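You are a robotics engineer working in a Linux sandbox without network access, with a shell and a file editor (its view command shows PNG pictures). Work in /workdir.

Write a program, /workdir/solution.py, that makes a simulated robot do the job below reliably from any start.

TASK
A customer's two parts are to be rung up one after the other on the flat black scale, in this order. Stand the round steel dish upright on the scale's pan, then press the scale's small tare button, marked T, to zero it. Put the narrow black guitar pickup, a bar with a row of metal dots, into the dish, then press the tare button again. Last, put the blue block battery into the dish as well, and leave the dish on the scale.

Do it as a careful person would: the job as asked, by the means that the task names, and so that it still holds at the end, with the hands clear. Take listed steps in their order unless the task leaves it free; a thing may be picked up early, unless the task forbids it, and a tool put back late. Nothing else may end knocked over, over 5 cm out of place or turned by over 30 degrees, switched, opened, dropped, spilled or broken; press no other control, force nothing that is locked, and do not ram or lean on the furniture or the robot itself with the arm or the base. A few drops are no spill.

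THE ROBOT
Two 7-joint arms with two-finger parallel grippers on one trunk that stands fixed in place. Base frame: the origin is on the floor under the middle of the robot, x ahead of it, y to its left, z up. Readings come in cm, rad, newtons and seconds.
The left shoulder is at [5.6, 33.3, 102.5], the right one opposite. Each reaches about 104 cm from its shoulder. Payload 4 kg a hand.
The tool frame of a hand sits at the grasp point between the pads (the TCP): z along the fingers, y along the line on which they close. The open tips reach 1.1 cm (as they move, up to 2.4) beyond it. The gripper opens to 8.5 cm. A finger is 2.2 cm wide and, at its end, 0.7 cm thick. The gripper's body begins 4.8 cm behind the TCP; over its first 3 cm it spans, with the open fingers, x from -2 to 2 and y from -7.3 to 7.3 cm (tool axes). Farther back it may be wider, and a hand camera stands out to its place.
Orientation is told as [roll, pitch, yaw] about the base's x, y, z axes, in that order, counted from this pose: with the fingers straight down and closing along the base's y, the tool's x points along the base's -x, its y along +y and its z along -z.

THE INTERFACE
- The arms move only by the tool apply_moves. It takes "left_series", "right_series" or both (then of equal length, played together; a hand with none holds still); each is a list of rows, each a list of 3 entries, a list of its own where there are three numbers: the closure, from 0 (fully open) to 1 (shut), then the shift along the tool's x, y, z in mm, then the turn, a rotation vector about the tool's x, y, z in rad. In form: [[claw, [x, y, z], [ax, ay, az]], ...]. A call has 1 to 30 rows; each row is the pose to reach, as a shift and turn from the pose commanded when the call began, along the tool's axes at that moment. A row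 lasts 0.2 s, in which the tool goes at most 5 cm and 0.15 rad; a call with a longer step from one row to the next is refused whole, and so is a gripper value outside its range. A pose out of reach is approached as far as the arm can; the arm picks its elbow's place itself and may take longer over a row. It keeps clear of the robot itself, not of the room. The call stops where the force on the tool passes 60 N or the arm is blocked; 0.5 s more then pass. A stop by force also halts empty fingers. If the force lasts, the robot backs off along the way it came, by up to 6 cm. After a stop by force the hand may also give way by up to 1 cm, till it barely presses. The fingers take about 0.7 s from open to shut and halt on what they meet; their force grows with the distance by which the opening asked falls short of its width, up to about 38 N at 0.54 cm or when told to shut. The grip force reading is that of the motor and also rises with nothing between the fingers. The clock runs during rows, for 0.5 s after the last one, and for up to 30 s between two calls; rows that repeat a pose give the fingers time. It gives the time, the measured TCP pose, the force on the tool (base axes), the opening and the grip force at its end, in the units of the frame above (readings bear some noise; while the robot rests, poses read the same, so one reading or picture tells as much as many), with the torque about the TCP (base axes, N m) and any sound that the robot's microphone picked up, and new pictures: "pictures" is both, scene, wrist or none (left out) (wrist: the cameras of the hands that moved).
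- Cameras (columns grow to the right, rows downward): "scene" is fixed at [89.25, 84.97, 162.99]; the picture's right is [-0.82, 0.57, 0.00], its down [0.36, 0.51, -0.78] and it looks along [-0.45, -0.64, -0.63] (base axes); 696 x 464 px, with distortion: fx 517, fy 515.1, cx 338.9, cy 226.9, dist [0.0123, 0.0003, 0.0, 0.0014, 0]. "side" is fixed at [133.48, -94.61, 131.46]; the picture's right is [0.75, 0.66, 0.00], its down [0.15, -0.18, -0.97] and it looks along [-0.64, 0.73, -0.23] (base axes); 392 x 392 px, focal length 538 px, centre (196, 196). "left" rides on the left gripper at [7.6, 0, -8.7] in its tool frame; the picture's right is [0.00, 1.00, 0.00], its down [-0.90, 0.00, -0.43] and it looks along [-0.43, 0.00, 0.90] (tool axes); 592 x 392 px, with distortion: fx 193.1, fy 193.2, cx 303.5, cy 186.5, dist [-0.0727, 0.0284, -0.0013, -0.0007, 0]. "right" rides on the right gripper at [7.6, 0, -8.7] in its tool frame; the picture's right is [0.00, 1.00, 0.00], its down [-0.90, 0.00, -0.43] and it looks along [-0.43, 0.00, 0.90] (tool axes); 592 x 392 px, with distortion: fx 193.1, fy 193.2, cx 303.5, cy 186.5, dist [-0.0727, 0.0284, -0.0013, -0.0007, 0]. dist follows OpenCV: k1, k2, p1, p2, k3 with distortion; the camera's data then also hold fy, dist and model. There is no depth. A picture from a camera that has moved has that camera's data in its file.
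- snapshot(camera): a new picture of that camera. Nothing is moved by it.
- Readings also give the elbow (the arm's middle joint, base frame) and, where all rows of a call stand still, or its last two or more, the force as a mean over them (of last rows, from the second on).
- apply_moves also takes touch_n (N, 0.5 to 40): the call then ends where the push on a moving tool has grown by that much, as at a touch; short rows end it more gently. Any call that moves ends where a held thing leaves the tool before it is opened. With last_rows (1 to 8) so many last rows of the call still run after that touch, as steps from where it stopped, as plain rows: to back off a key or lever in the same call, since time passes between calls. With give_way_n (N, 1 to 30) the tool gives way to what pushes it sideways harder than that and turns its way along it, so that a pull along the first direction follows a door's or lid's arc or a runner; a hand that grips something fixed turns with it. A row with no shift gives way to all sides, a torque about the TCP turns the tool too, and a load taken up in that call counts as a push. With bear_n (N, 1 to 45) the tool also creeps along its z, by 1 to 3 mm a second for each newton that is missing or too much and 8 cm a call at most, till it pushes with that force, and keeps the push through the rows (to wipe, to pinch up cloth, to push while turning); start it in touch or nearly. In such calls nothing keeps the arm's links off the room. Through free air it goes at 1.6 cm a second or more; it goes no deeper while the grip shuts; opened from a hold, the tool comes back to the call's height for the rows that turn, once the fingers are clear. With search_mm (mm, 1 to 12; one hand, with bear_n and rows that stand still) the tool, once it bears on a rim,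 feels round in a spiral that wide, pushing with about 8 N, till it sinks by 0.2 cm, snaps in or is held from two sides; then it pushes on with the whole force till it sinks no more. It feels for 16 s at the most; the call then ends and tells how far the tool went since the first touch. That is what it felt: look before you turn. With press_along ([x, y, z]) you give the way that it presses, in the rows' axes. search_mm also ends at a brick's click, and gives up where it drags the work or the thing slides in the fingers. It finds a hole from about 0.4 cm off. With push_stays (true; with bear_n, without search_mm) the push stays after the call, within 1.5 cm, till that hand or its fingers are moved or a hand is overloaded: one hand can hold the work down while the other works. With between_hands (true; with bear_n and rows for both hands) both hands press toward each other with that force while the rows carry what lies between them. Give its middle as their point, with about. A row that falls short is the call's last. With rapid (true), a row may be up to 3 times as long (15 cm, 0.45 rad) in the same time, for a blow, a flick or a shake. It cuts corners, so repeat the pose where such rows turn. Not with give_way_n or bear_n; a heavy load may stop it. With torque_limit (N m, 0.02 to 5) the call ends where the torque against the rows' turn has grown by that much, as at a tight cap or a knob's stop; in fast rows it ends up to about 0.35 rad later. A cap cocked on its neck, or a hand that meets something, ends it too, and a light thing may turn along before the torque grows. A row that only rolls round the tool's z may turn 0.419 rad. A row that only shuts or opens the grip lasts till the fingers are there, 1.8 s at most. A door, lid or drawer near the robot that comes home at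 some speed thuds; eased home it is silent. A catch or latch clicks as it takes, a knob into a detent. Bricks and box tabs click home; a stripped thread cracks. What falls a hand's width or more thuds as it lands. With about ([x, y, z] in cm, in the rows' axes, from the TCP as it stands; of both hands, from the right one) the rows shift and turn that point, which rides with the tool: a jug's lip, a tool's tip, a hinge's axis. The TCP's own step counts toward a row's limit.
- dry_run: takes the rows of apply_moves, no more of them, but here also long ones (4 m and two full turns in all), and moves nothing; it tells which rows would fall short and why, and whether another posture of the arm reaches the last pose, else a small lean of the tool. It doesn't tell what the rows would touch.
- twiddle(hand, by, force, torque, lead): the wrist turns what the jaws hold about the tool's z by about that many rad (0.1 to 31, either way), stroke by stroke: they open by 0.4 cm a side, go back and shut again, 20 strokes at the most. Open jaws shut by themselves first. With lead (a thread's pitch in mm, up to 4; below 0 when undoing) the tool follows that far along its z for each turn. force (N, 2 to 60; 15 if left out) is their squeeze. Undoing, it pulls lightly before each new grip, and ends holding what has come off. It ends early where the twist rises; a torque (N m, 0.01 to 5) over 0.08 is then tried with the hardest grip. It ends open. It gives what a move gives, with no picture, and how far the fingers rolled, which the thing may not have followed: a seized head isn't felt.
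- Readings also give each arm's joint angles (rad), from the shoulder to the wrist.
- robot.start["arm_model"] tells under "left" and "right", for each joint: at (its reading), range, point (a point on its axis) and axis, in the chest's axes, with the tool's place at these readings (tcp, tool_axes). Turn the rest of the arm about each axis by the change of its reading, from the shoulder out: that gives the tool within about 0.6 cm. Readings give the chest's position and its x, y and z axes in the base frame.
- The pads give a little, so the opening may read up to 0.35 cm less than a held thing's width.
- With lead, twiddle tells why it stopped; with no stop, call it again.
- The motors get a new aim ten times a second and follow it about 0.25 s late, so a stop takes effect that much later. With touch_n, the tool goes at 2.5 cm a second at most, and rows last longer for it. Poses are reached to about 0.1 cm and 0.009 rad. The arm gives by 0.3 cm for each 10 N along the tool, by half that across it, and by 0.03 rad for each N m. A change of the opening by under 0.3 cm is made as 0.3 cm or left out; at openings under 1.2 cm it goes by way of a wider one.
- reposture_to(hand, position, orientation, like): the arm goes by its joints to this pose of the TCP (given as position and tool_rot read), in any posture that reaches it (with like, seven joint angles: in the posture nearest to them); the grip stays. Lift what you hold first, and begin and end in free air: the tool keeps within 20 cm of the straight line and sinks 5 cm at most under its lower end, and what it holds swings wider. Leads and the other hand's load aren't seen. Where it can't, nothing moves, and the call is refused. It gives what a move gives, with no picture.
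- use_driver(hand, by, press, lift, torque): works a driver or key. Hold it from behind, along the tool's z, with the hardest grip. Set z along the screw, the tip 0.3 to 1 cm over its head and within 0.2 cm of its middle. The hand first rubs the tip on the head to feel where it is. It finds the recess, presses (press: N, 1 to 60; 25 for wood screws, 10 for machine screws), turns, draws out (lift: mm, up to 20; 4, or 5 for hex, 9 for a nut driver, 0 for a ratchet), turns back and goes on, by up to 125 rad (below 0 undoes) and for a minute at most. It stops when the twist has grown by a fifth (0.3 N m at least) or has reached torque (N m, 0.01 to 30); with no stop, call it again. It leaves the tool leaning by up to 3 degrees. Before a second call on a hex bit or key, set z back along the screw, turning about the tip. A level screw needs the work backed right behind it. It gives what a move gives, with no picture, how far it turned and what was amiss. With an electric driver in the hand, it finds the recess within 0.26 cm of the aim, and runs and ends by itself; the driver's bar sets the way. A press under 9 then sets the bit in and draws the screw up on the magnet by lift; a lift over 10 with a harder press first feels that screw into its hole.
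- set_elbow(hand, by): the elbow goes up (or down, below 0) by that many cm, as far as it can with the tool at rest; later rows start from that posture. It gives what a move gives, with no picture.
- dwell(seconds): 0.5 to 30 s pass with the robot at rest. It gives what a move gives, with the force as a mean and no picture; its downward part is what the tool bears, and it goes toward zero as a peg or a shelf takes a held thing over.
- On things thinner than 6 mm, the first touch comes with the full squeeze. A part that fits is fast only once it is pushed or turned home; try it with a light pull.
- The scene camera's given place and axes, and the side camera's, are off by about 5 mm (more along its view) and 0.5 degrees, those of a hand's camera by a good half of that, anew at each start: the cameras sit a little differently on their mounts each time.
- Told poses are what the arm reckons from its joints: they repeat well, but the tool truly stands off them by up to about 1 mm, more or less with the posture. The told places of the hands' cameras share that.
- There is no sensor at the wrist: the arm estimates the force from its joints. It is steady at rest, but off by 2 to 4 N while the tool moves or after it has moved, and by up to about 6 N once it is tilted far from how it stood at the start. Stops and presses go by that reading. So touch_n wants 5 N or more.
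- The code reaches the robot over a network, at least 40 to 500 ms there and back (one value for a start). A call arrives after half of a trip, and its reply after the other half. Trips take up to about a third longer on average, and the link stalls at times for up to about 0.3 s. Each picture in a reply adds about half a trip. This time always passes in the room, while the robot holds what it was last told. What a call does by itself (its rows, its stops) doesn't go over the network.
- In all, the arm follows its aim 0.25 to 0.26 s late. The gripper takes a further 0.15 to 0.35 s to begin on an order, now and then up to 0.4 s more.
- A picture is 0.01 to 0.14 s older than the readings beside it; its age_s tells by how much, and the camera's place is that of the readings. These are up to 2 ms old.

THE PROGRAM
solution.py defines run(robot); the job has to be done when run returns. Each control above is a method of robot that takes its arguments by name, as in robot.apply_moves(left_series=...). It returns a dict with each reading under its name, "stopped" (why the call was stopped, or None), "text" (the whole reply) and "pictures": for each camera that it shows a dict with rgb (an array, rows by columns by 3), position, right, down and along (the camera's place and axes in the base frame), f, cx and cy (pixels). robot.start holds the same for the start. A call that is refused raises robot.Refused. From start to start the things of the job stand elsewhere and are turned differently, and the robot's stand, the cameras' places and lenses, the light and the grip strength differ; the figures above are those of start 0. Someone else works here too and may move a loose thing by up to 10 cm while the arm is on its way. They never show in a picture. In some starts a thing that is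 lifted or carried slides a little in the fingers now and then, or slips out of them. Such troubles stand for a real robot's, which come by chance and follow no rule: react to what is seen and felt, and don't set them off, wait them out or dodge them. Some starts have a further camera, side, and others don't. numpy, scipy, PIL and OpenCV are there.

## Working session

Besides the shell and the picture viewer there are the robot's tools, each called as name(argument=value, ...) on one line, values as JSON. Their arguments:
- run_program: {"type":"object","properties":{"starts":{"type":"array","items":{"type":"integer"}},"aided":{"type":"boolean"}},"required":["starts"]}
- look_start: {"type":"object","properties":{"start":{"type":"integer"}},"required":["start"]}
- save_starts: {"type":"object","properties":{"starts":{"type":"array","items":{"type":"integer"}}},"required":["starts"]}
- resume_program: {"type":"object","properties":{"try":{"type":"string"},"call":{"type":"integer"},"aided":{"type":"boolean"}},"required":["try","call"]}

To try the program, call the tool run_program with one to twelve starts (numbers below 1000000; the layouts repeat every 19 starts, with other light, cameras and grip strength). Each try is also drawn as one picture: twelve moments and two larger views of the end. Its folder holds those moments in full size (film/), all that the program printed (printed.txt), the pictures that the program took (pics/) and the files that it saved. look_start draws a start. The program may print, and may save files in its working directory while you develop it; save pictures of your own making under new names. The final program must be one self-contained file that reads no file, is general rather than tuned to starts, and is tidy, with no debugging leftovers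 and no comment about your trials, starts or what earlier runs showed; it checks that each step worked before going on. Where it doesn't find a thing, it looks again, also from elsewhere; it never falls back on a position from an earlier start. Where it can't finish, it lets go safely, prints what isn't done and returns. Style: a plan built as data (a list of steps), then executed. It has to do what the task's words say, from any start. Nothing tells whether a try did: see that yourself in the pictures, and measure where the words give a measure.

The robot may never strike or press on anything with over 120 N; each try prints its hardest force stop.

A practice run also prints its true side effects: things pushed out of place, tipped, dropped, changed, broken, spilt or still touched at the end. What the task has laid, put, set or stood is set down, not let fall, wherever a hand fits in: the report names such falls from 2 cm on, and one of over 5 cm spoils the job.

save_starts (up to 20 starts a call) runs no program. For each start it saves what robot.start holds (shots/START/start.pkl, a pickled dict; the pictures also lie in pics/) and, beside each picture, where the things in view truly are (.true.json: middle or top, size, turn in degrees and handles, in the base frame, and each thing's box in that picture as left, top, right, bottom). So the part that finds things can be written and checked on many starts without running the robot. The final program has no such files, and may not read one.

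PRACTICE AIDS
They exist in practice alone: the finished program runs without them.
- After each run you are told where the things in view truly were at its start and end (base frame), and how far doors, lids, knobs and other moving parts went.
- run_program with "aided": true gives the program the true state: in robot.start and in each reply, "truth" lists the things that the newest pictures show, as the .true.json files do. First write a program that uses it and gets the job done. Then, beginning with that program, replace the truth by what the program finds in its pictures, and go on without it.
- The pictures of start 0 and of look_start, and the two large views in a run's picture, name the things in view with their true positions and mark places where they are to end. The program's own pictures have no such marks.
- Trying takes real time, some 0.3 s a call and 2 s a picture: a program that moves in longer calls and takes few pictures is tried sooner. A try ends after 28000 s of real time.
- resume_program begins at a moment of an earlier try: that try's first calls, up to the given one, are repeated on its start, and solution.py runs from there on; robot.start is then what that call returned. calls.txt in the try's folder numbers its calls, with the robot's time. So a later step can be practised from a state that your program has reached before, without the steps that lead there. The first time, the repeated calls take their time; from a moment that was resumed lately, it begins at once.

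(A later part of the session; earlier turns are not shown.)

```bash
cd /workdir; ls; ls dev; wc -l dev/main.py solution.py; cat dev/build.sh; sed -n 1,330p dev/main.py
```

```text
dev
pics
runs
shots
solution.py
start0
view
brief.py
build.sh
cam0.py
d_scale.py
data.py
dev_aided.py
dev_lib.txt
dev_list.py
dev_log.py
dev_mont.py
dev_zoom.py
e_aug.py
e_cal.py
e_deliver.py
e_dish.py
e_disp.py
e_part.py
e_path.py
e_scale.py
from_battery.py
from_pickup.py
land.py
main.py
main_v1.py
nd.py
p0.py
p1.py
p2.py
p3.py
pic.py
seg.sh
shim.py
slides.py
slips.py
stage.py
stage2.py
t1.py
t10.py
t2.py
t3.py
t4.py
t5.py
t6.py
t7.py
t8.py
t9.py
  1104 dev/main.py
  1177 solution.py
  2281 total
#!/bin/sh
# usage: build.sh [final | extra files...]
cd /workdir
if [ "$1" = final ]; then cp dev/main.py solution.py; else cat dev/main.py dev/shim.py "$@" > solution.py; fi
python -m py_compile solution.py && rm -rf __pycache__
"""Rings up a guitar pickup and a block battery, one after the other, in a steel dish on a scale.

Lengths are in cm and angles in rad, in the robot's base frame. A tool pose is [x, y, z, heading, tilt, lean].
With tilt and lean at zero the fingers point straight down; heading is the direction of the tool's x (the hand
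camera's side), tilt swings the fingers toward it and lean swings them sideways.
"""
import contextlib
import itertools
from dataclasses import dataclass

import cv2
import numpy as np
from scipy.spatial.transform import Rotation

# Each step: what it is called, the method of Job that does and checks it, and that method's arguments.
PLAN = [
    ('look over the bench', 'survey', {}),
    ("stand the dish on the scale's pan", 'stand_dish', {}),
    ('tare the scale with the empty dish', 'tare', {}),
    ('put the pickup into the dish', 'put_in_dish', {'name': 'pickup', 'aside': 2.1}),
    ('tare the scale with the pickup in the dish', 'tare', {}),
    ('put the battery into the dish', 'put_in_dish', {'name': 'battery', 'aside': -2.6}),
    ('check that the dish stands on the scale with both parts', 'check_result', {}),
]
ATTEMPTS = 8    # at taking a thing to its place
ROUNDS = 3      # of a whole step, each from home

# The things. Places on the scale are counted from its middle: toward the pan's end, and to the left.
BENCH_HEIGHT, BENCH_DEPTH = 90.0, 42.0
SCALE_SIZE = (22.0, 17.0, 1.8)
PAN, PAN_TOLERANCE = (1.8, 0.0), 1.2
DISPLAY, DISPLAY_SIZE = (-8.6, 0.0), (2.5, 6.1)
TARE_BUTTON, BUTTON_HEIGHT, BUTTON_TRAVEL = (-8.6, -5.5), 0.3, 0.2
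DISH_RIM, DISH_HEIGHT = 7.4, 4.2
DISH_FLOOR, DISH_FLOOR_HEIGHT = 6.4, 1.35
DISH_WALL_FLARE = 0.35
RESTING_SIZES = {'pickup': [(8.2, 2.0, 1.6)], 'battery': [(2.6, 1.8, 4.6), (4.6, 2.6, 1.8), (4.6, 1.8, 2.6)]}
GRIP_WIDTHS = {'dish': (0.1, 1.2), 'pickup': (1.0, 5.5), 'battery': (1.0, 5.5)}     # least and most in a sound hold
CARRY_HEIGHT = 3.3      # of a load over the bare bench: low, in case it slips
LEAST_GAP = 2.0         # between a load and a thing that it passes over

# The robot.
SHOULDER = np.array([5.6, 33.3, 102.5])
WRIST_TO_TCP, WRIST_REACH, WRIST_TURN = 31.0, 71.8, 1.85
FULL_OPENING, FINGER_WIDTH = 8.5, 2.2
OVEREXPOSED = 248       # a colour value above this is cut off
CAMERA_DOWN = 0.445     # the tilt at which a hand camera looks straight down
SAFE_HEIGHT = 13.0      # of the TCP over the bench: the fingers pass over everything
HOME = np.array([51.0, 33.0, 117.0, 0.0, CAMERA_DOWN, 0.0])
HOME_JOINTS = [0.0, 0.0, 0.0, 1.55, 0.0, 1.13, 0.0]     # elbow up, shoulder and wrist untwisted
# Shifts of HOME (for the left hand; mirrored for the right) from which the bench is searched.
LOOKOUTS = [(0, 0, 0), (14, 0, 0), (4, -18, -4), (-4, 12, -4)]


class Failure(Exception):
    """A step can't be finished."""


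# ---------------------------------------------------------------------------------------------------- geometry

def unit(angle):
    return np.array([np.cos(angle), np.sin(angle)])


def turned(own, angle):
    """Offsets given along and across a direction, in the base's x and y."""
    return np.asarray(own) @ np.array([unit(angle), unit(angle + np.pi / 2)])


def wrapped(angle):
    return (angle + np.pi) % (2 * np.pi) - np.pi


def distance(a, b):
    return float(np.linalg.norm(a - b))


def tool_axes(heading, tilt, lean):
    return Rotation.from_euler('ZXY', [heading, np.pi + lean, tilt]).as_matrix()


def raised(pose, by):
    return pose + [0, 0, by, 0, 0, 0]


def drawn_back(pose, by):
    return pose - np.r_[by * tool_axes(*pose[3:])[:, 2], 0, 0, 0]


def finger_tip(opening):
    """How far the finger tips stand beyond the TCP."""
    return float(np.interp(opening, [2.2, 3.5, 5.0, 7.0, FULL_OPENING], [2.4, 2.3, 2.1, 1.65, 1.1]))


def hand_pieces(opening):
    """The gripper as convex pieces, each given by its corners in the tool frame."""
    def piece(half_width, outline):
        return np.array([[x, y, z] for x in (-half_width, half_width) for y, z in outline])

    gap, tip = opening / 2, finger_tip(opening)
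    heel = tip - 3.7
    pad = piece(FINGER_WIDTH / 2, [(gap, tip), (gap + 0.75, tip), (gap, heel), (gap + 0.9, heel)])
    links = piece(1.4, [(gap + 0.2, heel), (gap + 1.5, heel), (gap + 3.1, heel - 0.9), (0.8, -6.5), (7.3, -6.5)])
    palm = piece(2.6, [(-4, -5.5), (4, -5.5), (-4, -8.5), (4, -8.5)])
    return [pad, links, pad * [1, -1, 1], links * [1, -1, 1], palm]


def hand_points(pose, opening):
    """Points spread over the gripper at a pose: its pieces' corners and the places halfway between them."""
    points = np.concatenate([(piece[:, None] + piece).reshape(-1, 3) / 2 for piece in hand_pieces(opening)])
    return pose[:3] + points @ tool_axes(*pose[3:]).T


def clearance(points, obstacles):
    """How far points stay beside or above all obstacles (below 0 where they don't)."""
    return min((np.maximum(thing.outside(points[:, :2]), points[:, 2] - thing.top).min() for thing in obstacles),
               default=np.inf)


@dataclass
class Box:
    """A block that stands on a level surface at height z, with its length along yaw."""
    xy: np.ndarray
    yaw: float
    z: float
    size: tuple

    @property
    def top(self):
        return self.z + self.size[2]

    def at(self, own):
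        return self.xy + turned(own, self.yaw)

    def outside(self, xy):
        """How far places lie outside the footprint (below 0 inside it)."""
        over = np.abs(turned(xy - self.xy, -self.yaw)) - np.array(self.size[:2]) / 2
        return np.linalg.norm(np.maximum(over, 0), axis=-1) + np.minimum(over.max(axis=-1), 0)

    def corners(self):
        foot = self.at(np.array([[1, 1], [1, -1], [-1, -1], [-1, 1]]) * self.size[:2] / 2)
        return np.array([[*xy, z] for xy in foot for z in (self.z, self.top)])


@dataclass
class Dish:
    """The dish with the middle of its base at xy, z. It has a slope where it leans on the scale's edge."""
    xy: np.ndarray
    z: float
    slope: np.ndarray

    @property
    def floor(self):
        return self.z + DISH_FLOOR_HEIGHT

    @property
    def top(self):
        return self.z + DISH_HEIGHT

    def outside(self, xy):
        return np.linalg.norm(xy - self.xy, axis=-1) - DISH_RIM

    def circle(self, radius, height):
        flat = radius * unit(np.radians(np.arange(0, 360, 5))).T
        tipped = Rotation.from_rotvec([self.slope[1], -self.slope[0], 0])
        return np.r_[self.xy, self.z] + tipped.apply(np.c_[flat, np.full(len(flat), height)])

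    def corners(self):
        return np.r_[self.circle(DISH_RIM, DISH_HEIGHT), self.circle(DISH_FLOOR, 0)]


def resting_dish(xy, scale):
    """How the dish must rest at xy: on the scale, on the bench, or leaning between the two."""
    gap = scale.outside(xy)
    if gap <= 0 or gap >= DISH_FLOOR:
        return Dish(xy, scale.top if gap <= 0 else scale.z, np.zeros(2))
    downhill = (scale.outside(xy + 0.01 * np.eye(2)) - gap) / 0.01
    rise = scale.size[2] / (DISH_FLOOR + gap)
    return Dish(xy, scale.z + rise * DISH_FLOOR, -rise * downhill)


def display_of(scale):
    return Box(scale.at(DISPLAY), scale.yaw, scale.top, (*DISPLAY_SIZE, 0))


@dataclass
class Grasp:
    """How the hand stands to a thing: the thing's middle along and across the heading, and its depth under the TCP.

    gap is the room that the thing needs under it when carried: it may slide down that far and still be held.
    """
    offset: tuple
    depth: float
    tilt: float
    lean: float
    opening: float
    gap: float = LEAST_GAP

    def pose(self, xy, z, heading):
        return np.r_[xy - turned(self.offset, heading), z + self.depth, heading, self.tilt, self.lean]


@dataclass
class Load:
    """A thing in the hand: its name, how it is held, and the place and heading at which it was taken."""
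    name: str
    grasp: Grasp
    xy: np.ndarray
    heading: float


def shut_depth(tilt):
    """How far the lowest edge of the shut fingers lies under the TCP."""
    return finger_tip(0) * np.cos(tilt) + FINGER_WIDTH / 2 * np.sin(tilt)


# ------------------------------------------------------------------------------------------------------ vision

def ramp(value, low, high):
    """0 at low, 1 at high and straight in between."""
    return np.clip((value - low) / (high - low), 0, 1)


def warmth(rgb):
    return np.log((rgb[..., 0] + 12.0) / (rgb[..., 2] + 12.0))


def mean_over(layer, cells):
    return float(layer[cells].sum()) / max(cells.sum(), 1)


def climb(score, start, steps):
    """Pattern search for the nearest peak of a score; gives the place and the score there."""
    best, moves = np.array(start, float), np.r_[np.diag(steps), -np.diag(steps)]
    peak = score(best)
    for fraction in (1, 1 / 2, 1 / 4, 1 / 8):
        for _ in range(12):
            scores = [score(best + fraction * move) for move in moves]
            if max(scores) <= peak:
                break
            best, peak = best + fraction * moves[np.argmax(scores)], max(scores)
    return best, peak


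class View:
    """A hand camera's picture, with the part that the gripper leaves clear and the colour of the wood in it."""

    def __init__(self, picture, pose, opening):
        self.rgb = picture['rgb'].astype(np.float32)
        self.eye = np.array(picture['position'], float)
        self.axes = np.array([picture['right'], picture['down'], picture['along']], float)
        self.focal = np.array([picture['f'], picture.get('fy', picture['f'])])
        self.middle = np.array([picture['cx'], picture['cy']])
        self.lens = picture.get('dist', np.zeros(5))

        clear = np.ones(self.rgb.shape[:2], np.uint8)
        for piece in hand_pieces(opening):
            corners = self.project(pose[:3] + piece @ tool_axes(*pose[3:]).T)
            cv2.fillConvexPoly(clear, cv2.convexHull(corners.astype(np.int32)), 0)
        self.clear = cv2.erode(clear, np.ones((11, 11), np.uint8))

        ahead = self.rgb[:int(self.middle[1])].reshape(-1, 3)
        warm = (warmth(ahead) > 0.25) & (warmth(ahead) < 0.95)
        wood = ahead[warm] if warm.any() else ahead
        unclipped = wood[wood[:, 0] <= max(OVEREXPOSED, np.percentile(wood[:, 0], 10))]
        self.wood_warmth = float(max(np.median(warmth(wood)), np.median(warmth(unclipped))))
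        self.wood_light = float(np.median(wood.mean(axis=1)))

    def project(self, points):
        """Where points in space appear in the picture."""
        local = (points - self.eye) @ self.axes.T
        x, y = np.moveaxis(np.clip(local[..., :2] / np.maximum(local[..., 2:], 1e-3), -3, 3), -1, 0)
        k1, k2, p1, p2, k3 = self.lens
        r2 = np.minimum(x * x + y * y, 4.0)
        gain = 1 + r2 * (k1 + r2 * (k2 + r2 * k3))
        bent = [x * gain + 2 * p1 * x * y + p2 * (r2 + 2 * x * x), y * gain + p1 * (r2 + 2 * y * y) + 2 * p2 * x * y]
        return np.stack(bent, -1) * self.focal + self.middle


class Overhead:
    """A view redrawn on a level plane in square cells, its colours told against the wood's.

    light is the brightness as a share of the wood's; cool is how much less warm than wood a cell is (overexposed
    wood apart), and grey and blue (0 to 1) are two stages of that.
    """

    def __init__(self, view, centre, half, z, cell):
        self.eye, self.z, self.cell = view.eye, z, cell
        self.corner = np.asarray(centre, float) - half
        x, y = np.meshgrid(*[np.arange(low, high, cell) for low, high in zip(self.corner, self.corner + 2 * half)])
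        self.xy = np.dstack([x, y])
        pixels = view.project(np.dstack([x, y, np.full_like(x, z)])).astype(np.float32)
        self.rgb = cv2.remap(view.rgb, pixels, None, cv2.INTER_LINEAR, borderMode=cv2.BORDER_REPLICATE)
        self.seen = cv2.remap(view.clear, pixels, None, cv2.INTER_NEAREST) > 0
        self.light = self.rgb.mean(axis=2) / view.wood_light
        overexposed = self.rgb[..., 0] > OVEREXPOSED
        self.glare = overexposed & (self.rgb[..., 2] > 215)
        self.cool = np.where(overexposed & ~self.glare, 0, view.wood_warmth - warmth(self.rgb))
        self.grey = ramp(self.cool, 0.15, 0.45)
        self.blue = ramp(self.cool, 0.7, 1.0)

    def cells(self, points):
        """Where points in space appear, as column and row."""
        rays = points - self.eye
        flat = self.eye[:2] + rays[..., :2] * (self.z - self.eye[2]) / rays[..., 2:]
        return (flat - self.corner) / self.cell

    def sample(self, layer, points):
        return cv2.remap(np.float32(layer), np.float32(self.cells(points)), None, cv2.INTER_LINEAR)

    def outline(self, corners, grow=0.0):
        """The cells that a convex body covers."""
        hull = cv2.convexHull(np.round(self.cells(corners) * 16).astype(np.int32))
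        mask = cv2.fillConvexPoly(np.zeros(self.seen.shape, np.uint8), hull, 1, shift=4)
        if grow:
            cv2.polylines(mask, [hull], True, 1, max(1, round(2 * grow / self.cell)), shift=4)
        return mask > 0

    def blurred(self, layer, sigma):
        return cv2.GaussianBlur(np.float32(layer), (0, 0), sigma / self.cell)

    def morphed(self, layer, operation, diameter):
        disc = cv2.getStructuringElement(cv2.MORPH_ELLIPSE, (round(diameter / self.cell) | 1,) * 2)
        return cv2.morphologyEx(np.float32(layer), operation, disc)

    def shade(self, width):
        """The brightness of marks narrower than width as a share of their background's."""
        light = self.blurred(self.light, 0.06)
        return (light + 0.01) / (self.morphed(light, cv2.MORPH_CLOSE, width) + 0.01)
```

```bash
cd /workdir; sed -n 330,720p dev/main.py
```

```text
    def edges(self, sigma):
        """Two layers: the cosine and sine of twice an edge's normal direction, times how clear the edge is."""
        field = 0
        for layer in (np.log(self.light + 0.15), 0.7 * self.grey):
            along_y, along_x = np.gradient(self.blurred(layer, 0.1), self.cell)
            field = field + (along_x + 1j * along_y) ** 2
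        layers = np.array([self.blurred(field.real, sigma), self.blurred(field.imag, sigma)])
        return np.float32(layers / (np.hypot(*layers) + 0.3) * self.seen)

    def fit_box(self, evidence, box):
        """Moves a box till its outline holds as much evidence (-1 to 1) as it can; gives it and that sum."""
        def placed(place):
            return Box(place[:2], place[2], box.z, box.size)

        place, peak = climb(lambda place: evidence[self.outline(placed(place).corners())].sum(),
                            [*box.xy, box.yaw], [0.6, 0.6, 1.2 / box.size[0]])
        return placed(place), peak


def correlate(layer, pattern):
    return cv2.filter2D(np.float32(layer), -1, np.float32(pattern), borderType=cv2.BORDER_CONSTANT)


def find_bench(views, z):
    """The wooden top as a flat box that runs from its front edge to beyond the arms' reach."""
    votes = 0
    for view in views:
        above = Overhead(view, (70, 0), np.array([35, 85]), z, 0.5)
        wood = (np.abs(above.cool) < 0.2) & (above.light > 0.7)
        votes = votes + (above.seen * (wood - 0.3)).ravel()
    xy = above.xy.reshape(-1, 2)

    def sharpest_rise(yaw):
        profile = np.bincount(np.int32(2 * xy @ unit(yaw)), votes)
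        rise = np.correlate(profile, np.repeat([-1, 1], 6), 'valid')
        return rise.max(), yaw, (rise.argmax() + 6) / 2

    def end_of_wood(along, votes):
        order = np.argsort(along)
        return along[order][np.cumsum(votes[order]).argmax()]

    _, yaw, front = max(sharpest_rise(yaw) for yaw in np.radians(np.arange(-20, 20.5, 0.5)))
    ahead, aside = turned(xy, -yaw).T
    votes = votes * (ahead > front) * (ahead < front + 20)
    left, right = end_of_wood(aside, votes), -end_of_wood(-aside, votes)
    return Box(turned([front + BENCH_DEPTH / 2, (left + right) / 2], yaw), yaw, z, (BENCH_DEPTH, left - right, 0))


def find_scale(view, bench, dish, centre, half):
    """The scale within half of centre, its yaw pointing from the display to the pan; or None."""
    top, face_size = bench.z + SCALE_SIZE[2], (*SCALE_SIZE[:2], 0)

    def redrawn(centre, half, cell):
        above = Overhead(view, centre, half, top, cell)
        known = above.seen & ~above.glare
        if dish:
            known &= ~above.outline(dish.corners(), 0.5)
        return above, known, (2 * above.grey - 1) * known

    above, known, evidence = redrawn(centre, half + 14, 0.5)
    offsets = np.dstack(np.meshgrid(*[np.arange(-16, 16.1, 0.5)] * 2))
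    matches = []
    for yaw in np.radians(np.arange(0, 180, 10)):
        gap = Box(np.zeros(2), yaw, top, face_size).outside(offsets)
        match = correlate(evidence, gap < 0) - 3 * correlate(above.grey * known, (gap >= 0) & (gap < 2))
        matches.append((match.max(), yaw, match.argmax()))
    _, yaw, cell = max(matches)
    xy = above.xy.reshape(-1, 2)[cell]

    above, known, evidence = redrawn(xy, 18, 0.12)
    face, _ = above.fit_box(above.blurred(evidence, 0.4), Box(xy, yaw, top, face_size))
    gap = face.outside(above.xy)
    body, around = known & (gap < -0.5), known & (gap > 0.5) & (gap < 2)
    in_view = mean_over(above.seen, gap < 0) > 0.85
    if not (in_view and mean_over(above.grey, body) > 0.8 and mean_over(above.grey, around) < 0.35):
        return None

    red, green, blue = np.moveaxis(above.rgb + 12, 2, 0)
    tint = np.log(green * green / (red * blue))
    glow = (tint - np.median(tint[body])) * above.light
    ways = [Box(face.xy, wrapped(face.yaw + turn), bench.z, SCALE_SIZE) for turn in (0, np.pi)]
    glows = [mean_over(glow, known & (display_of(way).outside(above.xy) < 0)) for way in ways]
    if max(glows) < 0.02:
        return None
    scale = ways[np.argmax(glows)]
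    display, _ = above.fit_box(above.blurred(2 * ramp(glow, 0, max(glows)) - 1, 0.15) * known, display_of(scale))
    if distance(display.xy, scale.at(DISPLAY)) < 1:
        scale.xy = display.xy - turned(DISPLAY, scale.yaw)
    return scale


def text_length(view, scale):
    """How long the text on the scale's display is."""
    display = display_of(scale)
    above = Overhead(view, display.xy, 5, scale.top, 0.05)
    across = np.arange(-2.7, 2.71, 0.05)
    xy = display.at(np.dstack(np.meshgrid(np.arange(-0.8, 0.81, 0.05), across)))
    ink = above.sample(1 - above.shade(0.8), np.dstack([xy, np.full(xy.shape[:2], scale.top)]))
    profile = np.sort(ink, axis=1)[:, -6:].mean(axis=1)
    return float(np.ptp(across[profile >= 0.28 * profile.max()]))


def shows_zero(view, scale):
    """Whether the display's text is as short as "0 g"."""
    return text_length(view, scale) < 3.4


def fit_dish(view, scale, xy):
    """The dish nearest to xy, how well the edges of its rim and floor show (0 to 1), and the share in view."""
    above = Overhead(view, xy, 13, scale.top + DISH_HEIGHT, 0.12)
    edges = above.edges(0.15)

    def circles(xy):
        dish = resting_dish(xy, scale)
        return np.array([dish.circle(DISH_RIM, DISH_HEIGHT), dish.circle(DISH_FLOOR, DISH_FLOOR_HEIGHT)])

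    def score(xy):
        points = circles(xy)
        cells = above.cells(points)
        tangents = (np.roll(cells, 1, axis=1) - np.roll(cells, -1, axis=1)) @ [1, 1j]
        normals = -unit(2 * np.angle(tangents))
        return sum(above.sample(layer, points) * part for layer, part in zip(edges, normals)).mean()

    xy, peak = climb(score, xy, [0.5, 0.5])
    shown = float(above.sample(above.seen, circles(xy)).mean())
    return resting_dish(xy, scale), peak / max(shown, 0.5), shown


def find_dish(view, bench, scale, centre, half):
    """The dish within half of centre, or None."""
    above = Overhead(view, centre, half + 9, bench.z + DISH_HEIGHT + 0.9, 0.25)
    offsets = np.arange(-8.5, 8.6, 0.25)
    spokes = offsets + 1j * offsets[:, None]
    ring = (np.abs(np.abs(spokes) - DISH_RIM) < 0.35) * unit(2 * np.angle(spokes))
    match = sum(correlate(layer, part) for layer, part in zip(above.edges(0.25), ring))
    match[bench.outside(above.xy) > 0] = -np.inf
    fits = []
    for _ in range(3):
        xy = above.xy.reshape(-1, 2)[match.argmax()]
        match[np.linalg.norm(above.xy - xy, axis=2) < 2.5] = -np.inf
        fits.append(fit_dish(view, scale, xy))
    dish, quality, _ = max(fits, key=lambda fit: fit[1] * fit[2])
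    return dish if quality > 0.45 else None


def part_likeness(above, name, bench, scale, dish):
    """How much each cell looks like the pickup or the battery (0 to 1), and the cells where that can be told."""
    taken = above.outline(scale.corners(), 0.3) | above.outline(dish.corners(), 0.3)
    known = above.seen & (above.outline(bench.corners()) | taken)
    by_blue = above.morphed(above.morphed(above.blue, cv2.MORPH_OPEN, 0.3), cv2.MORPH_DILATE, 2.0)
    if name == 'battery':
        like = np.maximum(above.blue, above.grey * by_blue * ~taken)
        return above.morphed(like, cv2.MORPH_CLOSE, 1.5), known
    bowl = (above.outline(dish.circle(DISH_FLOOR - 0.3, DISH_FLOOR_HEIGHT))
            & above.outline(dish.circle(DISH_RIM - 0.5, DISH_HEIGHT)))
    on_steel = ramp(above.shade(3.5), 0.8, 0.55)
    on_wood = ramp(above.cool, 0.05, 0.25) * ramp(above.light, 0.95, 0.7)
    like = np.where(bowl, on_steel, on_wood) * (1 - by_blue)
    return above.morphed(like, cv2.MORPH_CLOSE, 0.9), known & (bowl | ~taken)


def supports(xy, scale, dish):
    """The heights at which a small thing at xy may lie: on the surface there, or across the dish's rim."""
    gap = dish.outside(xy)
    surface = dish.floor if gap < -0.5 else scale.top if scale.outside(xy) < 0 else scale.z
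    return [surface, dish.top] if -1.5 < gap < 0.7 else [surface]


def fit_part(view, name, bench, scale, dish, xy, z, sizes):
    """The part near xy in whichever of the sizes suits its outline best, and how well that does (0 to 1)."""
    above = Overhead(view, xy, 8, z + 1.5, 0.08)
    like, known = part_likeness(above, name, bench, scale, dish)
    evidence = above.blurred((2 * like - 1) * known, 0.12)
    fits = []
    for size in sizes:
        guesses = [Box(xy, yaw, z, size) for yaw in np.radians(np.arange(0, 180, 10))]
        guesses.sort(key=lambda box: -evidence[above.outline(box.corners())].sum())
        fits += [above.fit_box(evidence, box) for box in guesses[:3]]
    part, _ = max(fits, key=lambda fit: fit[1])
    body = above.outline(part.corners())
    around = above.outline(part.corners(), 1.2) & ~body & known
    overlap = like[body & known].sum() / ((body & known).sum() + like[around].sum() + 1)
    return part, overlap * min(mean_over(known, body) / 0.7, 1)


def find_part(view, name, bench, scale, dish, centre, half):
    """The pickup or the battery within half of centre, or None."""
    above = Overhead(view, centre, half + 5, bench.z + 1.5, 0.2)
    like, known = part_likeness(above, name, bench, scale, dish)
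    count, _, stats, middles = cv2.connectedComponentsWithStats(np.uint8((like > 0.5) & known))
    fits = [(None, 0.45)]
    for blob, z in itertools.product(range(1, count), (scale.z, scale.top, dish.floor, dish.top)):
        xy = above.corner + middles[blob] * above.cell
        xy += (view.eye[:2] - xy) * (z - scale.z) / (view.eye[2] - above.z)
        if 2 < stats[blob, cv2.CC_STAT_AREA] * above.cell ** 2 < 60 and z in supports(xy, scale, dish):
            fits.append(fit_part(view, name, bench, scale, dish, xy, z, RESTING_SIZES[name]))
    return max(fits, key=lambda fit: fit[1])[0]


# -------------------------------------------------------------------------------------------------------- arms

class Arm:
    """One arm with its gripper and its hand camera."""

    def __init__(self, robot, side):
        self.robot, self.side, self.reply = robot, side, robot.start
        self.sign = 1 if side == 'left' else -1
        self.shoulder = SHOULDER * [1, self.sign, 1]
        self.home = HOME * [1, self.sign, 1, 1, 1, 1]
        model = robot.start['arm_model'][side]
        self.roll_sign = np.sign(np.dot(model['axis'][6], model['tool_axes'][2]))
        self.claw = 0.0

    def reading(self, name):
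        return self.reply[f'{self.side}_{name}']

    @property
    def opening(self):
        return self.reading('grip_width')

    @property
    def holding(self):
        return self.claw == 1 and self.opening > 0.1

    @property
    def twisted(self):
        """Whether the elbow has wandered so far to the side that the shoulder's joints may run out."""
        return abs(self.reading('joint angles')[2]) > 0.9

    @property
    def pose(self):
        """The measured pose, its heading counted on as the last joint has turned."""
        position = np.array(self.reading('position'))
        rotation = Rotation.from_euler('xyz', self.reading('tool_rot')) * Rotation.from_euler('z', np.pi)
        heading, lean, tilt = rotation.as_euler('ZXY')
        by_joint = self.bearing(position[:2]) - self.roll_sign * self.reading('joint angles')[6]
        return np.r_[position, by_joint + wrapped(heading - by_joint), -tilt, lean]

    def bearing(self, xy):
        return float(np.arctan2(xy[1] - self.shoulder[1], xy[0] - self.shoulder[0]))

    def heading_for(self, xy, direction):
        """A direction as a heading that the wrist can take at xy, or None."""
        turn = wrapped(direction - self.bearing(xy))
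        return self.bearing(xy) + turn if abs(turn) < WRIST_TURN else None

    def overreach(self, pose, slack=0.0):
        """By how much a pose is too far out, as a level vector."""
        wrist = drawn_back(pose, WRIST_TO_TCP)[:3] - self.shoulder
        radius = np.sqrt(max((WRIST_REACH + slack) ** 2 - wrist[2] ** 2, 0))
        return wrist[:2] * max(1 - radius / np.linalg.norm(wrist[:2]), 0)

    def reaches(self, pose):
        return not self.overreach(pose).any()

    def apply(self, rows, **options):
        """Plays rows on this arm; tells why the call was stopped, if it was."""
        self.reply = {**self.reply, 'heard': None, **self.robot.apply_moves(**{f'{self.side}_series': rows}, **options)}
        return self.reply['stopped']

    def grip(self, opening):
        """Sets the fingers to an opening; at 0 they shut on whatever is between them."""
        claw = float(np.clip(1 - opening / FULL_OPENING, 0, 1))
        if claw != self.claw:
            self.claw = claw
            self.apply([[claw, [0, 0, 0], [0, 0, 0]]])

    def move(self, *goals, step=3.5, **options):
        """Goes through poses in straight lines, keeping within reach; tells whether it came through."""
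        poses = [self.pose]
        for goal in goals:
            change = goal - poses[-1]
            count = int(np.ceil(max(np.linalg.norm(change[:3]) / step, np.abs(change[3:]).sum() / 0.13, 1)))
            poses += list(np.linspace(poses[-1], goal, count + 1)[1:])
        poses = [pose - np.r_[self.overreach(pose, 1.0), 0, 0, 0, 0] for pose in poses[1:]]
        for first in range(0, len(poses), 22):
            now = self.pose
            axes = tool_axes(*now[3:])
            stretch = poses[first:first + 22]
            rows = [[self.claw, (10 * (pose[:3] - now[:3]) @ axes).tolist(),
                     Rotation.from_matrix(axes.T @ tool_axes(*pose[3:])).as_rotvec().tolist()] for pose in stretch]
            if self.apply(rows, **options) or distance(self.pose[:3], stretch[-1][:3]) > 1.2:
                return False
        return True

    def travel(self, goal, safe_z):
        """Goes to a pose by way of a safe height, where alone it shifts and turns."""
        ends = [raised(pose, max(safe_z - pose[2], 0)) for pose in (self.pose, goal)]
        if not self.move(*ends, goal):
            raise Failure(f'the {self.side} arm was held up on its way')

    def go_home(self, safe_z):
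        if not self.move(raised(self.pose, max(safe_z - self.pose[2], 0)), self.home) or self.twisted:
            self.untwist()

    def untwist(self):
        """Goes home by its joints, to the posture that leaves them the most room."""
        orientation = Rotation.from_matrix(tool_axes(*self.home[3:]) * [-1, 1, -1]).as_euler('xyz')
        self.reply = self.robot.reposture_to(hand=self.side, position=self.home[:3].tolist(),
                                             orientation=orientation.tolist(), like=HOME_JOINTS)

    def feel_to(self, goal, expected, step, force):
        """Creeps to a goal till it touches; tells how far short it ended. An unexpected touch is tried again."""
        short = np.inf
        for _ in range(3):
            was_holding = self.holding
            arrived = self.move(goal, step=step, touch_n=force)
            before, short = short, distance(self.pose[:3], goal[:3])
            if arrived or short < expected or abs(short - before) < 0.3 or was_holding != self.holding:
                break
            self.move(self.pose + np.r_[(self.pose - goal)[:3] * 0.5 / short, 0, 0, 0])
        return short

    def view(self):
        picture = self.robot.snapshot(camera=self.side)['pictures'][self.side]
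        return View(picture, self.pose, self.opening)


# --------------------------------------------------------------------------------------------------------- job

class Job:
    """The steps of the plan, and what is known of the bench and of the things on it."""

    def __init__(self, robot):
        self.refused = robot.Refused
        self.arms = [Arm(robot, 'left'), Arm(robot, 'right')]
        self.bench = None
        self.things = dict.fromkeys(['scale', 'dish', *RESTING_SIZES])
        self.busy = None    # the arm that is away from home
        self.load = None

    @property
    def scale(self):
        return self.things['scale']

    @property
    def dish(self):
        return self.things['dish']

    @property
    def safe_z(self):
        return (self.bench.z if self.bench else BENCH_HEIGHT) + SAFE_HEIGHT

    def others(self, name):
        return [thing for other, thing in self.things.items() if thing and other != name]

    def greatest_top(self, name):
        """How high a thing may reach. A part counts as upright, since a slanted view can mistake how it rests."""
        thing = self.things[name]
        return thing.z + max(size[2] for size in RESTING_SIZES[name]) if name in RESTING_SIZES else thing.top

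    def in_dish(self, part):
        return self.dish.outside(part.xy) < -1 and part.z < self.dish.top - 1

    def off_pan(self):
        """How far the dish stands from the pan's middle."""
        return distance(self.dish.xy, self.scale.at(PAN))

    # Looking

    def take(self, arm):
        """Makes this the arm that works over the bench; the other waits at home."""
        if self.busy and (self.busy is not arm or arm.twisted):
            self.busy.go_home(self.safe_z)
        self.busy = arm
        return arm

    def arm_for(self, xy):
        """The arm on the side of xy; near the middle the one at work goes on."""
        if self.busy and xy[1] * self.busy.sign > -8:
            return self.busy
        return self.arms[0] if xy[1] > 0 else self.arms[1]

    def find(self, view, name, centre, half):
        if name == 'scale':
            return find_scale(view, self.bench, self.dish, centre, half)
        if name == 'dish':
            return self.scale and find_dish(view, self.bench, self.scale, centre, half)
        return self.scale and self.dish and find_part(view, name, self.bench, self.scale, self.dish, centre, half)

    def observe(self, view, names, centre, half):
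        """Notes where the named things are, as far as a view shows them around centre; tells which it shows."""
        seen = set()
        for name in names:
            thing = self.find(view, name, centre, half)
            if thing:
                self.things[name] = thing
                seen.add(name)
        return seen
```

```bash
cd /workdir; sed -n 720,1110p dev/main.py
```

```text
    def look_down_on(self, arm, xy, big):
        """A view from over xy, from a little higher for a big thing; and the things that it shows."""
        short, height = (9.5, 3.0) if big else (6.0, 0.0)
        bearing = arm.bearing(xy)
        pose = np.r_[xy - short * unit(bearing), self.safe_z + height, bearing, CAMERA_DOWN, 0]
        self.take(arm).travel(pose, self.safe_z)
        arm.grip(FULL_OPENING)
        view = arm.view()
        near = [name for name, thing in self.things.items() if thing and thing.outside(xy) < 12]
        if 'dish' in near:
            near.insert(0, 'dish')      # it may hide part of the scale, which in turn tells how high it stands
        return view, self.observe(view, near, xy, 18)

    def search(self, name):
        """Looks over the bench from one lookout after another; yields each time that the thing shows."""
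        last = self.things[name]
        arms = self.arms if last is None or last.xy[1] > 0 else self.arms[::-1]
        for shift, arm in itertools.product(LOOKOUTS, arms):
            self.take(arm).travel(arm.home + np.r_[np.multiply(shift, [1, arm.sign, 1]), 0, 0, 0], self.safe_z)
            arm.grip(FULL_OPENING)
            if self.observe(arm.view(), [name], self.bench.xy, np.array(self.bench.size[:2]) / 2):
                yield

    def locate(self, name, arm=None):
        """Finds a thing afresh and views it from above; gives the arm that did, and the view."""
        for _ in itertools.chain([None] if self.things[name] else [], self.search(name)):
            for _ in range(3):
                xy = self.things[name].xy
                looker = arm or self.arm_for(xy)
                view, seen = self.look_down_on(looker, xy, big=name in ('scale', 'dish'))
                if name not in seen:
                    break
                if distance(self.things[name].xy, xy) < 3:
                    return looker, view
        raise Failure(f'the {name} is nowhere to be seen')

    def still_there(self, arm, name):
        """Checks in the hand camera that a thing is where it was seen, and notes its place more closely."""
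        thing, view = self.things[name], arm.view()
        if name == 'dish':
            now, quality, _ = fit_dish(view, self.scale, thing.xy)
        else:
            now, quality = fit_part(view, name, self.bench, self.scale, self.dish, thing.xy, thing.z, [thing.size])
        if quality < 0.4 or distance(now.xy, thing.xy) > 1.6:
            return False
        thing.xy = now.xy
        return True

    def look_at_scale(self, arm):
        """A view of the scale with the dish on its pan; a dish that has left the pan is first stood there again."""
        _, view = self.locate('scale', arm)
        if not self.observe(view, ['dish'], self.scale.at(PAN), 18) or self.off_pan() > 2 * PAN_TOLERANCE:
            self.stand_dish()
            _, view = self.locate('scale', arm)
        return view

    def weighed_in(self, arm, name):
        """Whether the scale shows a new weight, with the part nowhere to be seen outside the dish."""
        view = self.look_at_scale(arm)
        part = self.find(view, name, self.dish.xy, 18)
        return not shows_zero(view, self.scale) and (part is None or self.in_dish(part))

    # Choosing how to take and where to put

    def dish_grasp(self, arm):
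        """A grasp of the dish's wall on the robot's side, and its heading."""
        grasp = Grasp((0, -arm.sign * (DISH_RIM - 0.2)), DISH_HEIGHT - 0.1, 0, -arm.sign * DISH_WALL_FLARE, 3.5, 3.0)
        options = []
        for turn in (0, 0.2, -0.3, -0.6, -0.9):
            heading = arm.bearing(self.dish.xy) + arm.sign * (np.pi / 2 + turn)
            pose = grasp.pose(self.dish.xy, self.dish.z, heading)
            if arm.reaches(pose):
                room = clearance(hand_points(pose, grasp.opening), self.others('dish'))
                options.append((abs(turn) + 3 * max(0.8 - room, 0), heading))
        if not options:
            raise Failure('the dish is out of reach')
        return grasp, min(options)[1]

    def part_grasps(self, arm, name):
        """Yields each way to take a part from above: a cost, the grasp, its heading and the part's size in it."""
        part = self.things[name]
        length, width, height = part.size
        slacks = (0.25,) if height < 4 else (1.0, 2.0, 2.9)     # of the finger tips over the ground
        shifts = (0, -1.5, 1.5, -2.6, 2.6) if length > 6 else (0, -0.6, 0.6)
        for quarter, skew, shift, slack in itertools.product(range(4), (0, -0.25, 0.25, -0.5, 0.5), shifts, slacks):
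            along, across = (width, length) if quarter % 2 else (length, width)
            heading = arm.heading_for(part.xy, part.yaw + quarter * np.pi / 2 + skew)
            if heading is None or across > (3 if skew else 5):
                continue
            span = (across + (FINGER_WIDTH + 2 * abs(shift)) * np.sin(abs(skew))) / np.cos(skew)
            gap = max(height - slack + 0.2, LEAST_GAP)
            for tilt in np.arange(0, 0.8, 0.05):
                grasps = [Grasp((shift + 1.1 * np.sin(tilt), 0), shut_depth(tilt) + slack, tilt, 0, span + spare, gap)
                          for spare in (3.0, 1.7)]
                over_dish = grasps[0].pose(self.dish.xy, self.dish.top + LEAST_GAP, arm.bearing(self.dish.xy))
                if arm.reaches(raised(grasps[0].pose(part.xy, part.z, heading), 3)) and arm.reaches(over_dish):
                    cost = (tilt + 1.5 * abs(skew) + 1.6 * abs(shift) / length + 0.3 * (quarter % 2) + 0.3 * slack
                            + 0.1 * abs(heading - arm.bearing(self.dish.xy)))
                    for grasp, narrowness in zip(grasps, (0, 0.4)):
                        yield cost + narrowness, grasp, heading, (along, across, height)
                    break

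    def part_grasp(self, arm, name, failed):
        """The plainest grasp with room for the fingers, unlike the poses that failed; its heading, size and room."""
        part, options = self.things[name], []
        obstacles = [thing for thing in self.others(name) if thing.top > part.z + 0.1]
        for cost, grasp, heading, size in self.part_grasps(arm, name):
            pose = grasp.pose(part.xy, part.z, heading)
            room = clearance(np.r_[hand_points(pose, grasp.opening), hand_points(pose, size[1])], obstacles)
            cost += 2 * max(1.2 - room, 0) + 5 * max(0.4 - room, 0)
            cost += sum(distance(pose[:3], other[:3]) < 1 and abs(heading - other[3]) < 0.2 for other in failed)
            options.append((cost, grasp, heading, size, room))
        if not options:
            raise Failure(f'the {name} is out of reach')
        return min(options, key=lambda option: option[0])[1:]

    def spot_in_dish(self, arm, name, grasp, size, aside):
        """Where and at what heading a held part goes down with room to the wall and to what lies there already."""
        dish, bearing = self.dish, arm.bearing(self.dish.xy)
        wish = dish.xy + turned([0, aside], bearing)
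        spots = wish + np.array(list(itertools.product(np.arange(-7, 7.1, 0.5), repeat=2)))
        inside = [self.things[other] for other in RESTING_SIZES
                  if other != name and self.things[other] and self.in_dish(self.things[other])]
        options = []
        for turn in (0, -0.4, 0.4, -0.8, 0.8, -1.2, 1.2, -1.6, 1.6):
            heading = bearing + turn
            hand = hand_points(grasp.pose(np.zeros(2), dish.floor, heading), size[1] + 1.2)
            body = Box(np.zeros(2), heading, dish.floor, size).corners()
            points = np.r_[hand[hand[:, 2] < dish.top], (body[:, None] + body).reshape(-1, 3) / 2]
            xy = spots[:, None] + points[:, :2]
            room = (DISH_FLOOR - DISH_RIM - dish.outside(xy)).min(axis=1)
            for part in inside:
                room = np.minimum(room, np.maximum(part.outside(xy), points[:, 2] - part.top).min(axis=1))
            costs = 3 * np.maximum(1.0 - room, 0) + 0.2 * np.linalg.norm(spots - wish, axis=1) + 0.3 * abs(turn)
            spot = spots[costs.argmin()]
            beyond = np.linalg.norm(arm.overreach(grasp.pose(spot, dish.top + LEAST_GAP, heading)))
            options.append((costs.min() + 5 * beyond, spot, heading))
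        return min(options, key=lambda option: option[0])[1:]

    def poke_pose(self, arm, xy, z, obstacles):
        """The pose at which the shut fingers just touch a point from above, turned to keep clear of obstacles."""
        options = []
        for turn, tilt in itertools.product(np.radians(np.arange(-180, 180, 30)), np.arange(0, 0.5, 0.08)):
            heading = arm.heading_for(xy, self.scale.yaw + turn)
            if heading is not None:
                pose = Grasp((finger_tip(0) * np.sin(tilt), 0), shut_depth(tilt), tilt, 0, 0).pose(xy, z, heading)
                if arm.reaches(pose):
                    room = clearance(hand_points(pose, 0), obstacles)
                    options.append((0.2 * abs(turn) + 5 * tilt + 2 * max(1.2 - room, 0), pose))
        if not options:
            raise Failure('the finger tips do not reach that far')
        return min(options, key=lambda option: option[0])[1]

    # Handling

    def pick(self, arm, name, grasp, heading):
        """Takes hold of a thing, checking on the way in that it hasn't been moved; tells whether it holds."""
        thing = self.things[name]
        away = drawn_back if name == 'dish' else raised
        arm.grip(grasp.opening)
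        arm.travel(away(grasp.pose(thing.xy, thing.z, heading), 5.2), self.safe_z)
        if not self.still_there(arm, name):
            return False
        pose = grasp.pose(thing.xy, thing.z, heading)
        arm.move(away(pose, 4.8))
        leeway = 1.2 if name == 'dish' else 0.7
        if arm.feel_to(pose, leeway, step=0.5, force=8) < leeway and self.still_there(arm, name):
            arm.grip(0)
            self.load = Load(name, grasp, thing.xy, heading)
            if GRIP_WIDTHS[name][0] < arm.opening < GRIP_WIDTHS[name][1]:
                return True
            arm.grip(grasp.opening)
        arm.move(away(arm.pose, 5))
        return False

    def slide_clear(self, arm, name):
        """Rests the shut fingers on a part that they can't get around, and slides it to where there is more room."""
        part, obstacles = self.things[name], self.others(name)

        def room(shift):
            outline = part.corners()[:, :2] + shift
            return min(-self.bench.outside(outline).max(), *[thing.outside(outline).min() for thing in obstacles])

        shift = max(4 * unit(np.radians(np.arange(0, 360, 30))).T, key=room)
        pose = self.poke_pose(arm, part.xy, part.top, [thing for thing in obstacles if thing.top > part.top + 0.5])
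        arm.grip(0)
        arm.travel(raised(pose, 4), self.safe_z)
        arm.feel_to(raised(pose, -1), 1.7, step=0.25, force=5)
        arm.move(arm.pose + np.r_[shift, 0, 0, 0, 0], step=0.4, bear_n=5)
        arm.move(raised(arm.pose, 4))

    def load_place(self, arm):
        """Where the load is, going by the hand."""
        pose = arm.pose
        return pose[:2] + turned(self.load.grasp.offset, pose[3])

    def carry(self, arm, xy, heading):
        """Carries the load to over xy, only as high as what is under its way needs; tells whether it got there."""
        name, grasp = self.load.name, self.load.grasp
        radius = DISH_RIM + 2.5 if name == 'dish' else 6.5
        start, end = np.r_[self.load_place(arm), arm.pose[3]], np.r_[xy, heading]
        path = np.linspace(start, end, 2 + int(max(distance(start[:2], xy) / 2.0, abs(heading - start[2]) / 0.12)))
        tops = np.max([self.greatest_top(other) * (thing.outside(path[:, :2]) < radius)
                       for other, thing in self.things.items() if thing and other != name], axis=0)
        runs = np.linalg.norm(path[:, None, :2] - path[:, :2], axis=2)
        stops = [*zip(path, (tops - runs).max(axis=1) + grasp.gap), (end, tops[-1] + LEAST_GAP)]
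        poses = [grasp.pose(place[:2], max(z, self.bench.z + CARRY_HEIGHT), place[2]) for place, z in stops]
        arrived = arm.move(*poses, step=2.5)
        self.things[name].xy = self.load_place(arm)
        if arm.holding and arm.opening < GRIP_WIDTHS[name][0]:
            self.put_down(arm)      # it has slipped, and the fingers have only caught its end
        if arm.holding and not arrived:
            raise Failure(f'the {name} was held up on its way')
        return arm.holding

    def lower(self, arm, z):
        """Lowers the load onto a surface at height z; tells whether it did get that low (it may have slid)."""
        pose = arm.pose
        goal = raised(pose, z + self.load.grasp.depth - 1.2 - pose[2])
        if arm.feel_to(goal, 1.7, step=0.25, force=6) < 3.7 or not arm.holding:
            return True
        arm.move(pose)
        return False

    def release(self, arm):
        """Opens the fingers just enough and takes them away from the load."""
        if self.load.name == 'dish':
            arm.grip(3.0)
            arm.move(drawn_back(arm.pose, 5))
        else:
            arm.grip(arm.opening + 1.2)
            arm.move(raised(arm.pose, 6))

    def put_down(self, arm):
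        """Sets the load down on whatever is under it."""
        pose = arm.pose
        arm.feel_to(raised(pose, self.bench.z + self.load.grasp.depth - 1.2 - pose[2]), 1.7, step=0.25, force=6)
        self.release(arm)

    def deliver(self, arm, name, size, aside):
        """Takes the part in the hand to the dish and sets it down in it, unless it slips out on the way."""
        spot, heading = self.spot_in_dish(arm, name, self.load.grasp, size, aside)
        self.things[name] = Box(spot, heading, self.dish.floor, size)
        if self.carry(arm, spot, heading):
            if not (self.still_there(arm, 'dish') and self.lower(arm, self.dish.floor)):
                raise Failure(f"the {name} can't be set down in the dish")
            self.release(arm)

    def press_button(self, arm):
        """Presses the tare button and tells whether it clicked. Where it gave way tells the bench's exact height."""
        pose = self.poke_pose(arm, self.scale.at(TARE_BUTTON), self.scale.top + BUTTON_HEIGHT, self.others('scale'))
        arm.grip(0)
        arm.travel(raised(pose, 4), self.safe_z)
        arm.move(raised(pose, 1.2))
        arm.feel_to(raised(pose, -1.2), 1.7, step=0.15, force=6)
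        clicked = 'click' in str(arm.reply['heard'])
        error = arm.pose[2] - (pose[2] - BUTTON_TRAVEL)
        arm.move(raised(pose, 4))
        if clicked and abs(error) < 1:
            for thing in [self.bench, *self.others(None)]:
                thing.z += error
        return clicked

    def let_go(self):
        """Puts a load back where it was taken, or failing that down where it is, and brings both hands home."""
        for arm in self.arms:
            if arm.holding:
                with contextlib.suppress(Failure):
                    self.carry(arm, self.load.xy, self.load.heading)
            if arm.holding:
                self.put_down(arm)
            arm.go_home(self.safe_z)
        self.busy = None

    # The steps

    def survey(self):
        """Brings both hands home and finds the bench and the things on it."""
        for arm in self.arms:
            arm.untwist()
        views = [arm.view() for arm in self.arms]
        self.bench = find_bench(views, BENCH_HEIGHT)
        for name in self.things:
            for view in views[::-1] if name in RESTING_SIZES else views:
                if self.observe(view, [name], self.bench.xy, np.array(self.bench.size[:2]) / 2):
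                    break
            else:
                self.locate(name)

    def stand_dish(self):
        """Sees to it that the dish stands in the middle of the pan."""
        arm = self.arm_for(self.dish.xy)
        for _ in range(ATTEMPTS):
            self.locate('scale', arm)
            arm, _ = self.locate('dish')
            if self.off_pan() < PAN_TOLERANCE:
                return
            grasp, heading = self.dish_grasp(arm)
            if not self.pick(arm, 'dish', grasp, heading):
                continue
            for _ in range(3):
                pan = self.scale.at(PAN)
                heading = arm.bearing(pan) + arm.sign * np.pi / 2
                if not self.carry(arm, pan, heading):
                    break
                self.things['dish'] = Dish(pan, arm.pose[2] - grasp.depth, np.zeros(2))
                watcher = self.arms[arm is self.arms[0]]
                self.observe(watcher.view(), ['scale'], pan, 14)
                if distance(self.scale.at(PAN), pan) < 2 and self.lower(arm, self.scale.top):
                    self.release(arm)
                    break
            else:
                raise Failure("the dish can't be set down on the pan")
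            self.things['dish'] = resting_dish(self.dish.xy, self.scale)
        raise Failure("the dish doesn't stay on the pan")

    def tare(self):
        """Presses the tare button till the display shows zero."""
        button = self.scale.at(TARE_BUTTON)
        arm = self.arms[0] if button[1] > 3 else self.arms[1]
        self.look_at_scale(arm)
        for _ in range(3):
            clicked = self.press_button(arm)
            if shows_zero(self.look_at_scale(arm), self.scale):
                return
        if not clicked:
            raise Failure("the tare button doesn't take")
        print("The tare button clicked, but the display doesn't read as zero.")

    def put_in_dish(self, name, aside):
        """Puts a part into the dish, if it can that far to the left of the middle."""
        self.look_at_scale(self.busy)
        failed = []
        for _ in range(ATTEMPTS):
            arm, _ = self.locate(name)
            part = self.things[name]
            if not self.in_dish(part):
                grasp, heading, size, room = self.part_grasp(arm, name, failed)
                if room < 0.15 or len(failed) >= 3:
                    self.slide_clear(arm, name)
                    failed.clear()
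                    continue
                if not self.pick(arm, name, grasp, heading):
                    failed.append(grasp.pose(part.xy, part.z, heading))
                    continue
                self.deliver(arm, name, size, aside)
            if self.dish.outside(self.things[name].xy) < 4 and self.weighed_in(arm, name):
                return
        raise Failure(f"the {name} doesn't get into the dish")

    def check_result(self):
        """Looks once more at the dish, the parts and the display."""
        view = self.look_at_scale(self.busy)
        for name in RESTING_SIZES:
            part = self.find(view, name, self.dish.xy, 18)
            if part and not self.in_dish(part):
                raise Failure(f"the {name} isn't in the dish")
        if shows_zero(view, self.scale):
            raise Failure("the display doesn't show the battery's weight")


def execute(job, label, method, arguments):
    """Does one step of the plan, beginning anew from home if it fails; tells whether it is done."""
    for _ in range(ROUNDS):
        try:
            getattr(job, method)(**arguments)
            return True
        except (Failure, job.refused) as trouble:
            print(f'Trying to {label}: {trouble}.')
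            with contextlib.suppress(job.refused):
                job.let_go()
    return False


def run(robot):
    job = Job(robot)
    for index, step in enumerate(PLAN):
        if not execute(job, *step):
            for label, _, _ in PLAN[index:]:
                print(f'Not done: {label}.')
            return
    with contextlib.suppress(robot.Refused):
        job.let_go()
    print('Done: both parts are in the dish on the scale, which was tared before each.')
```

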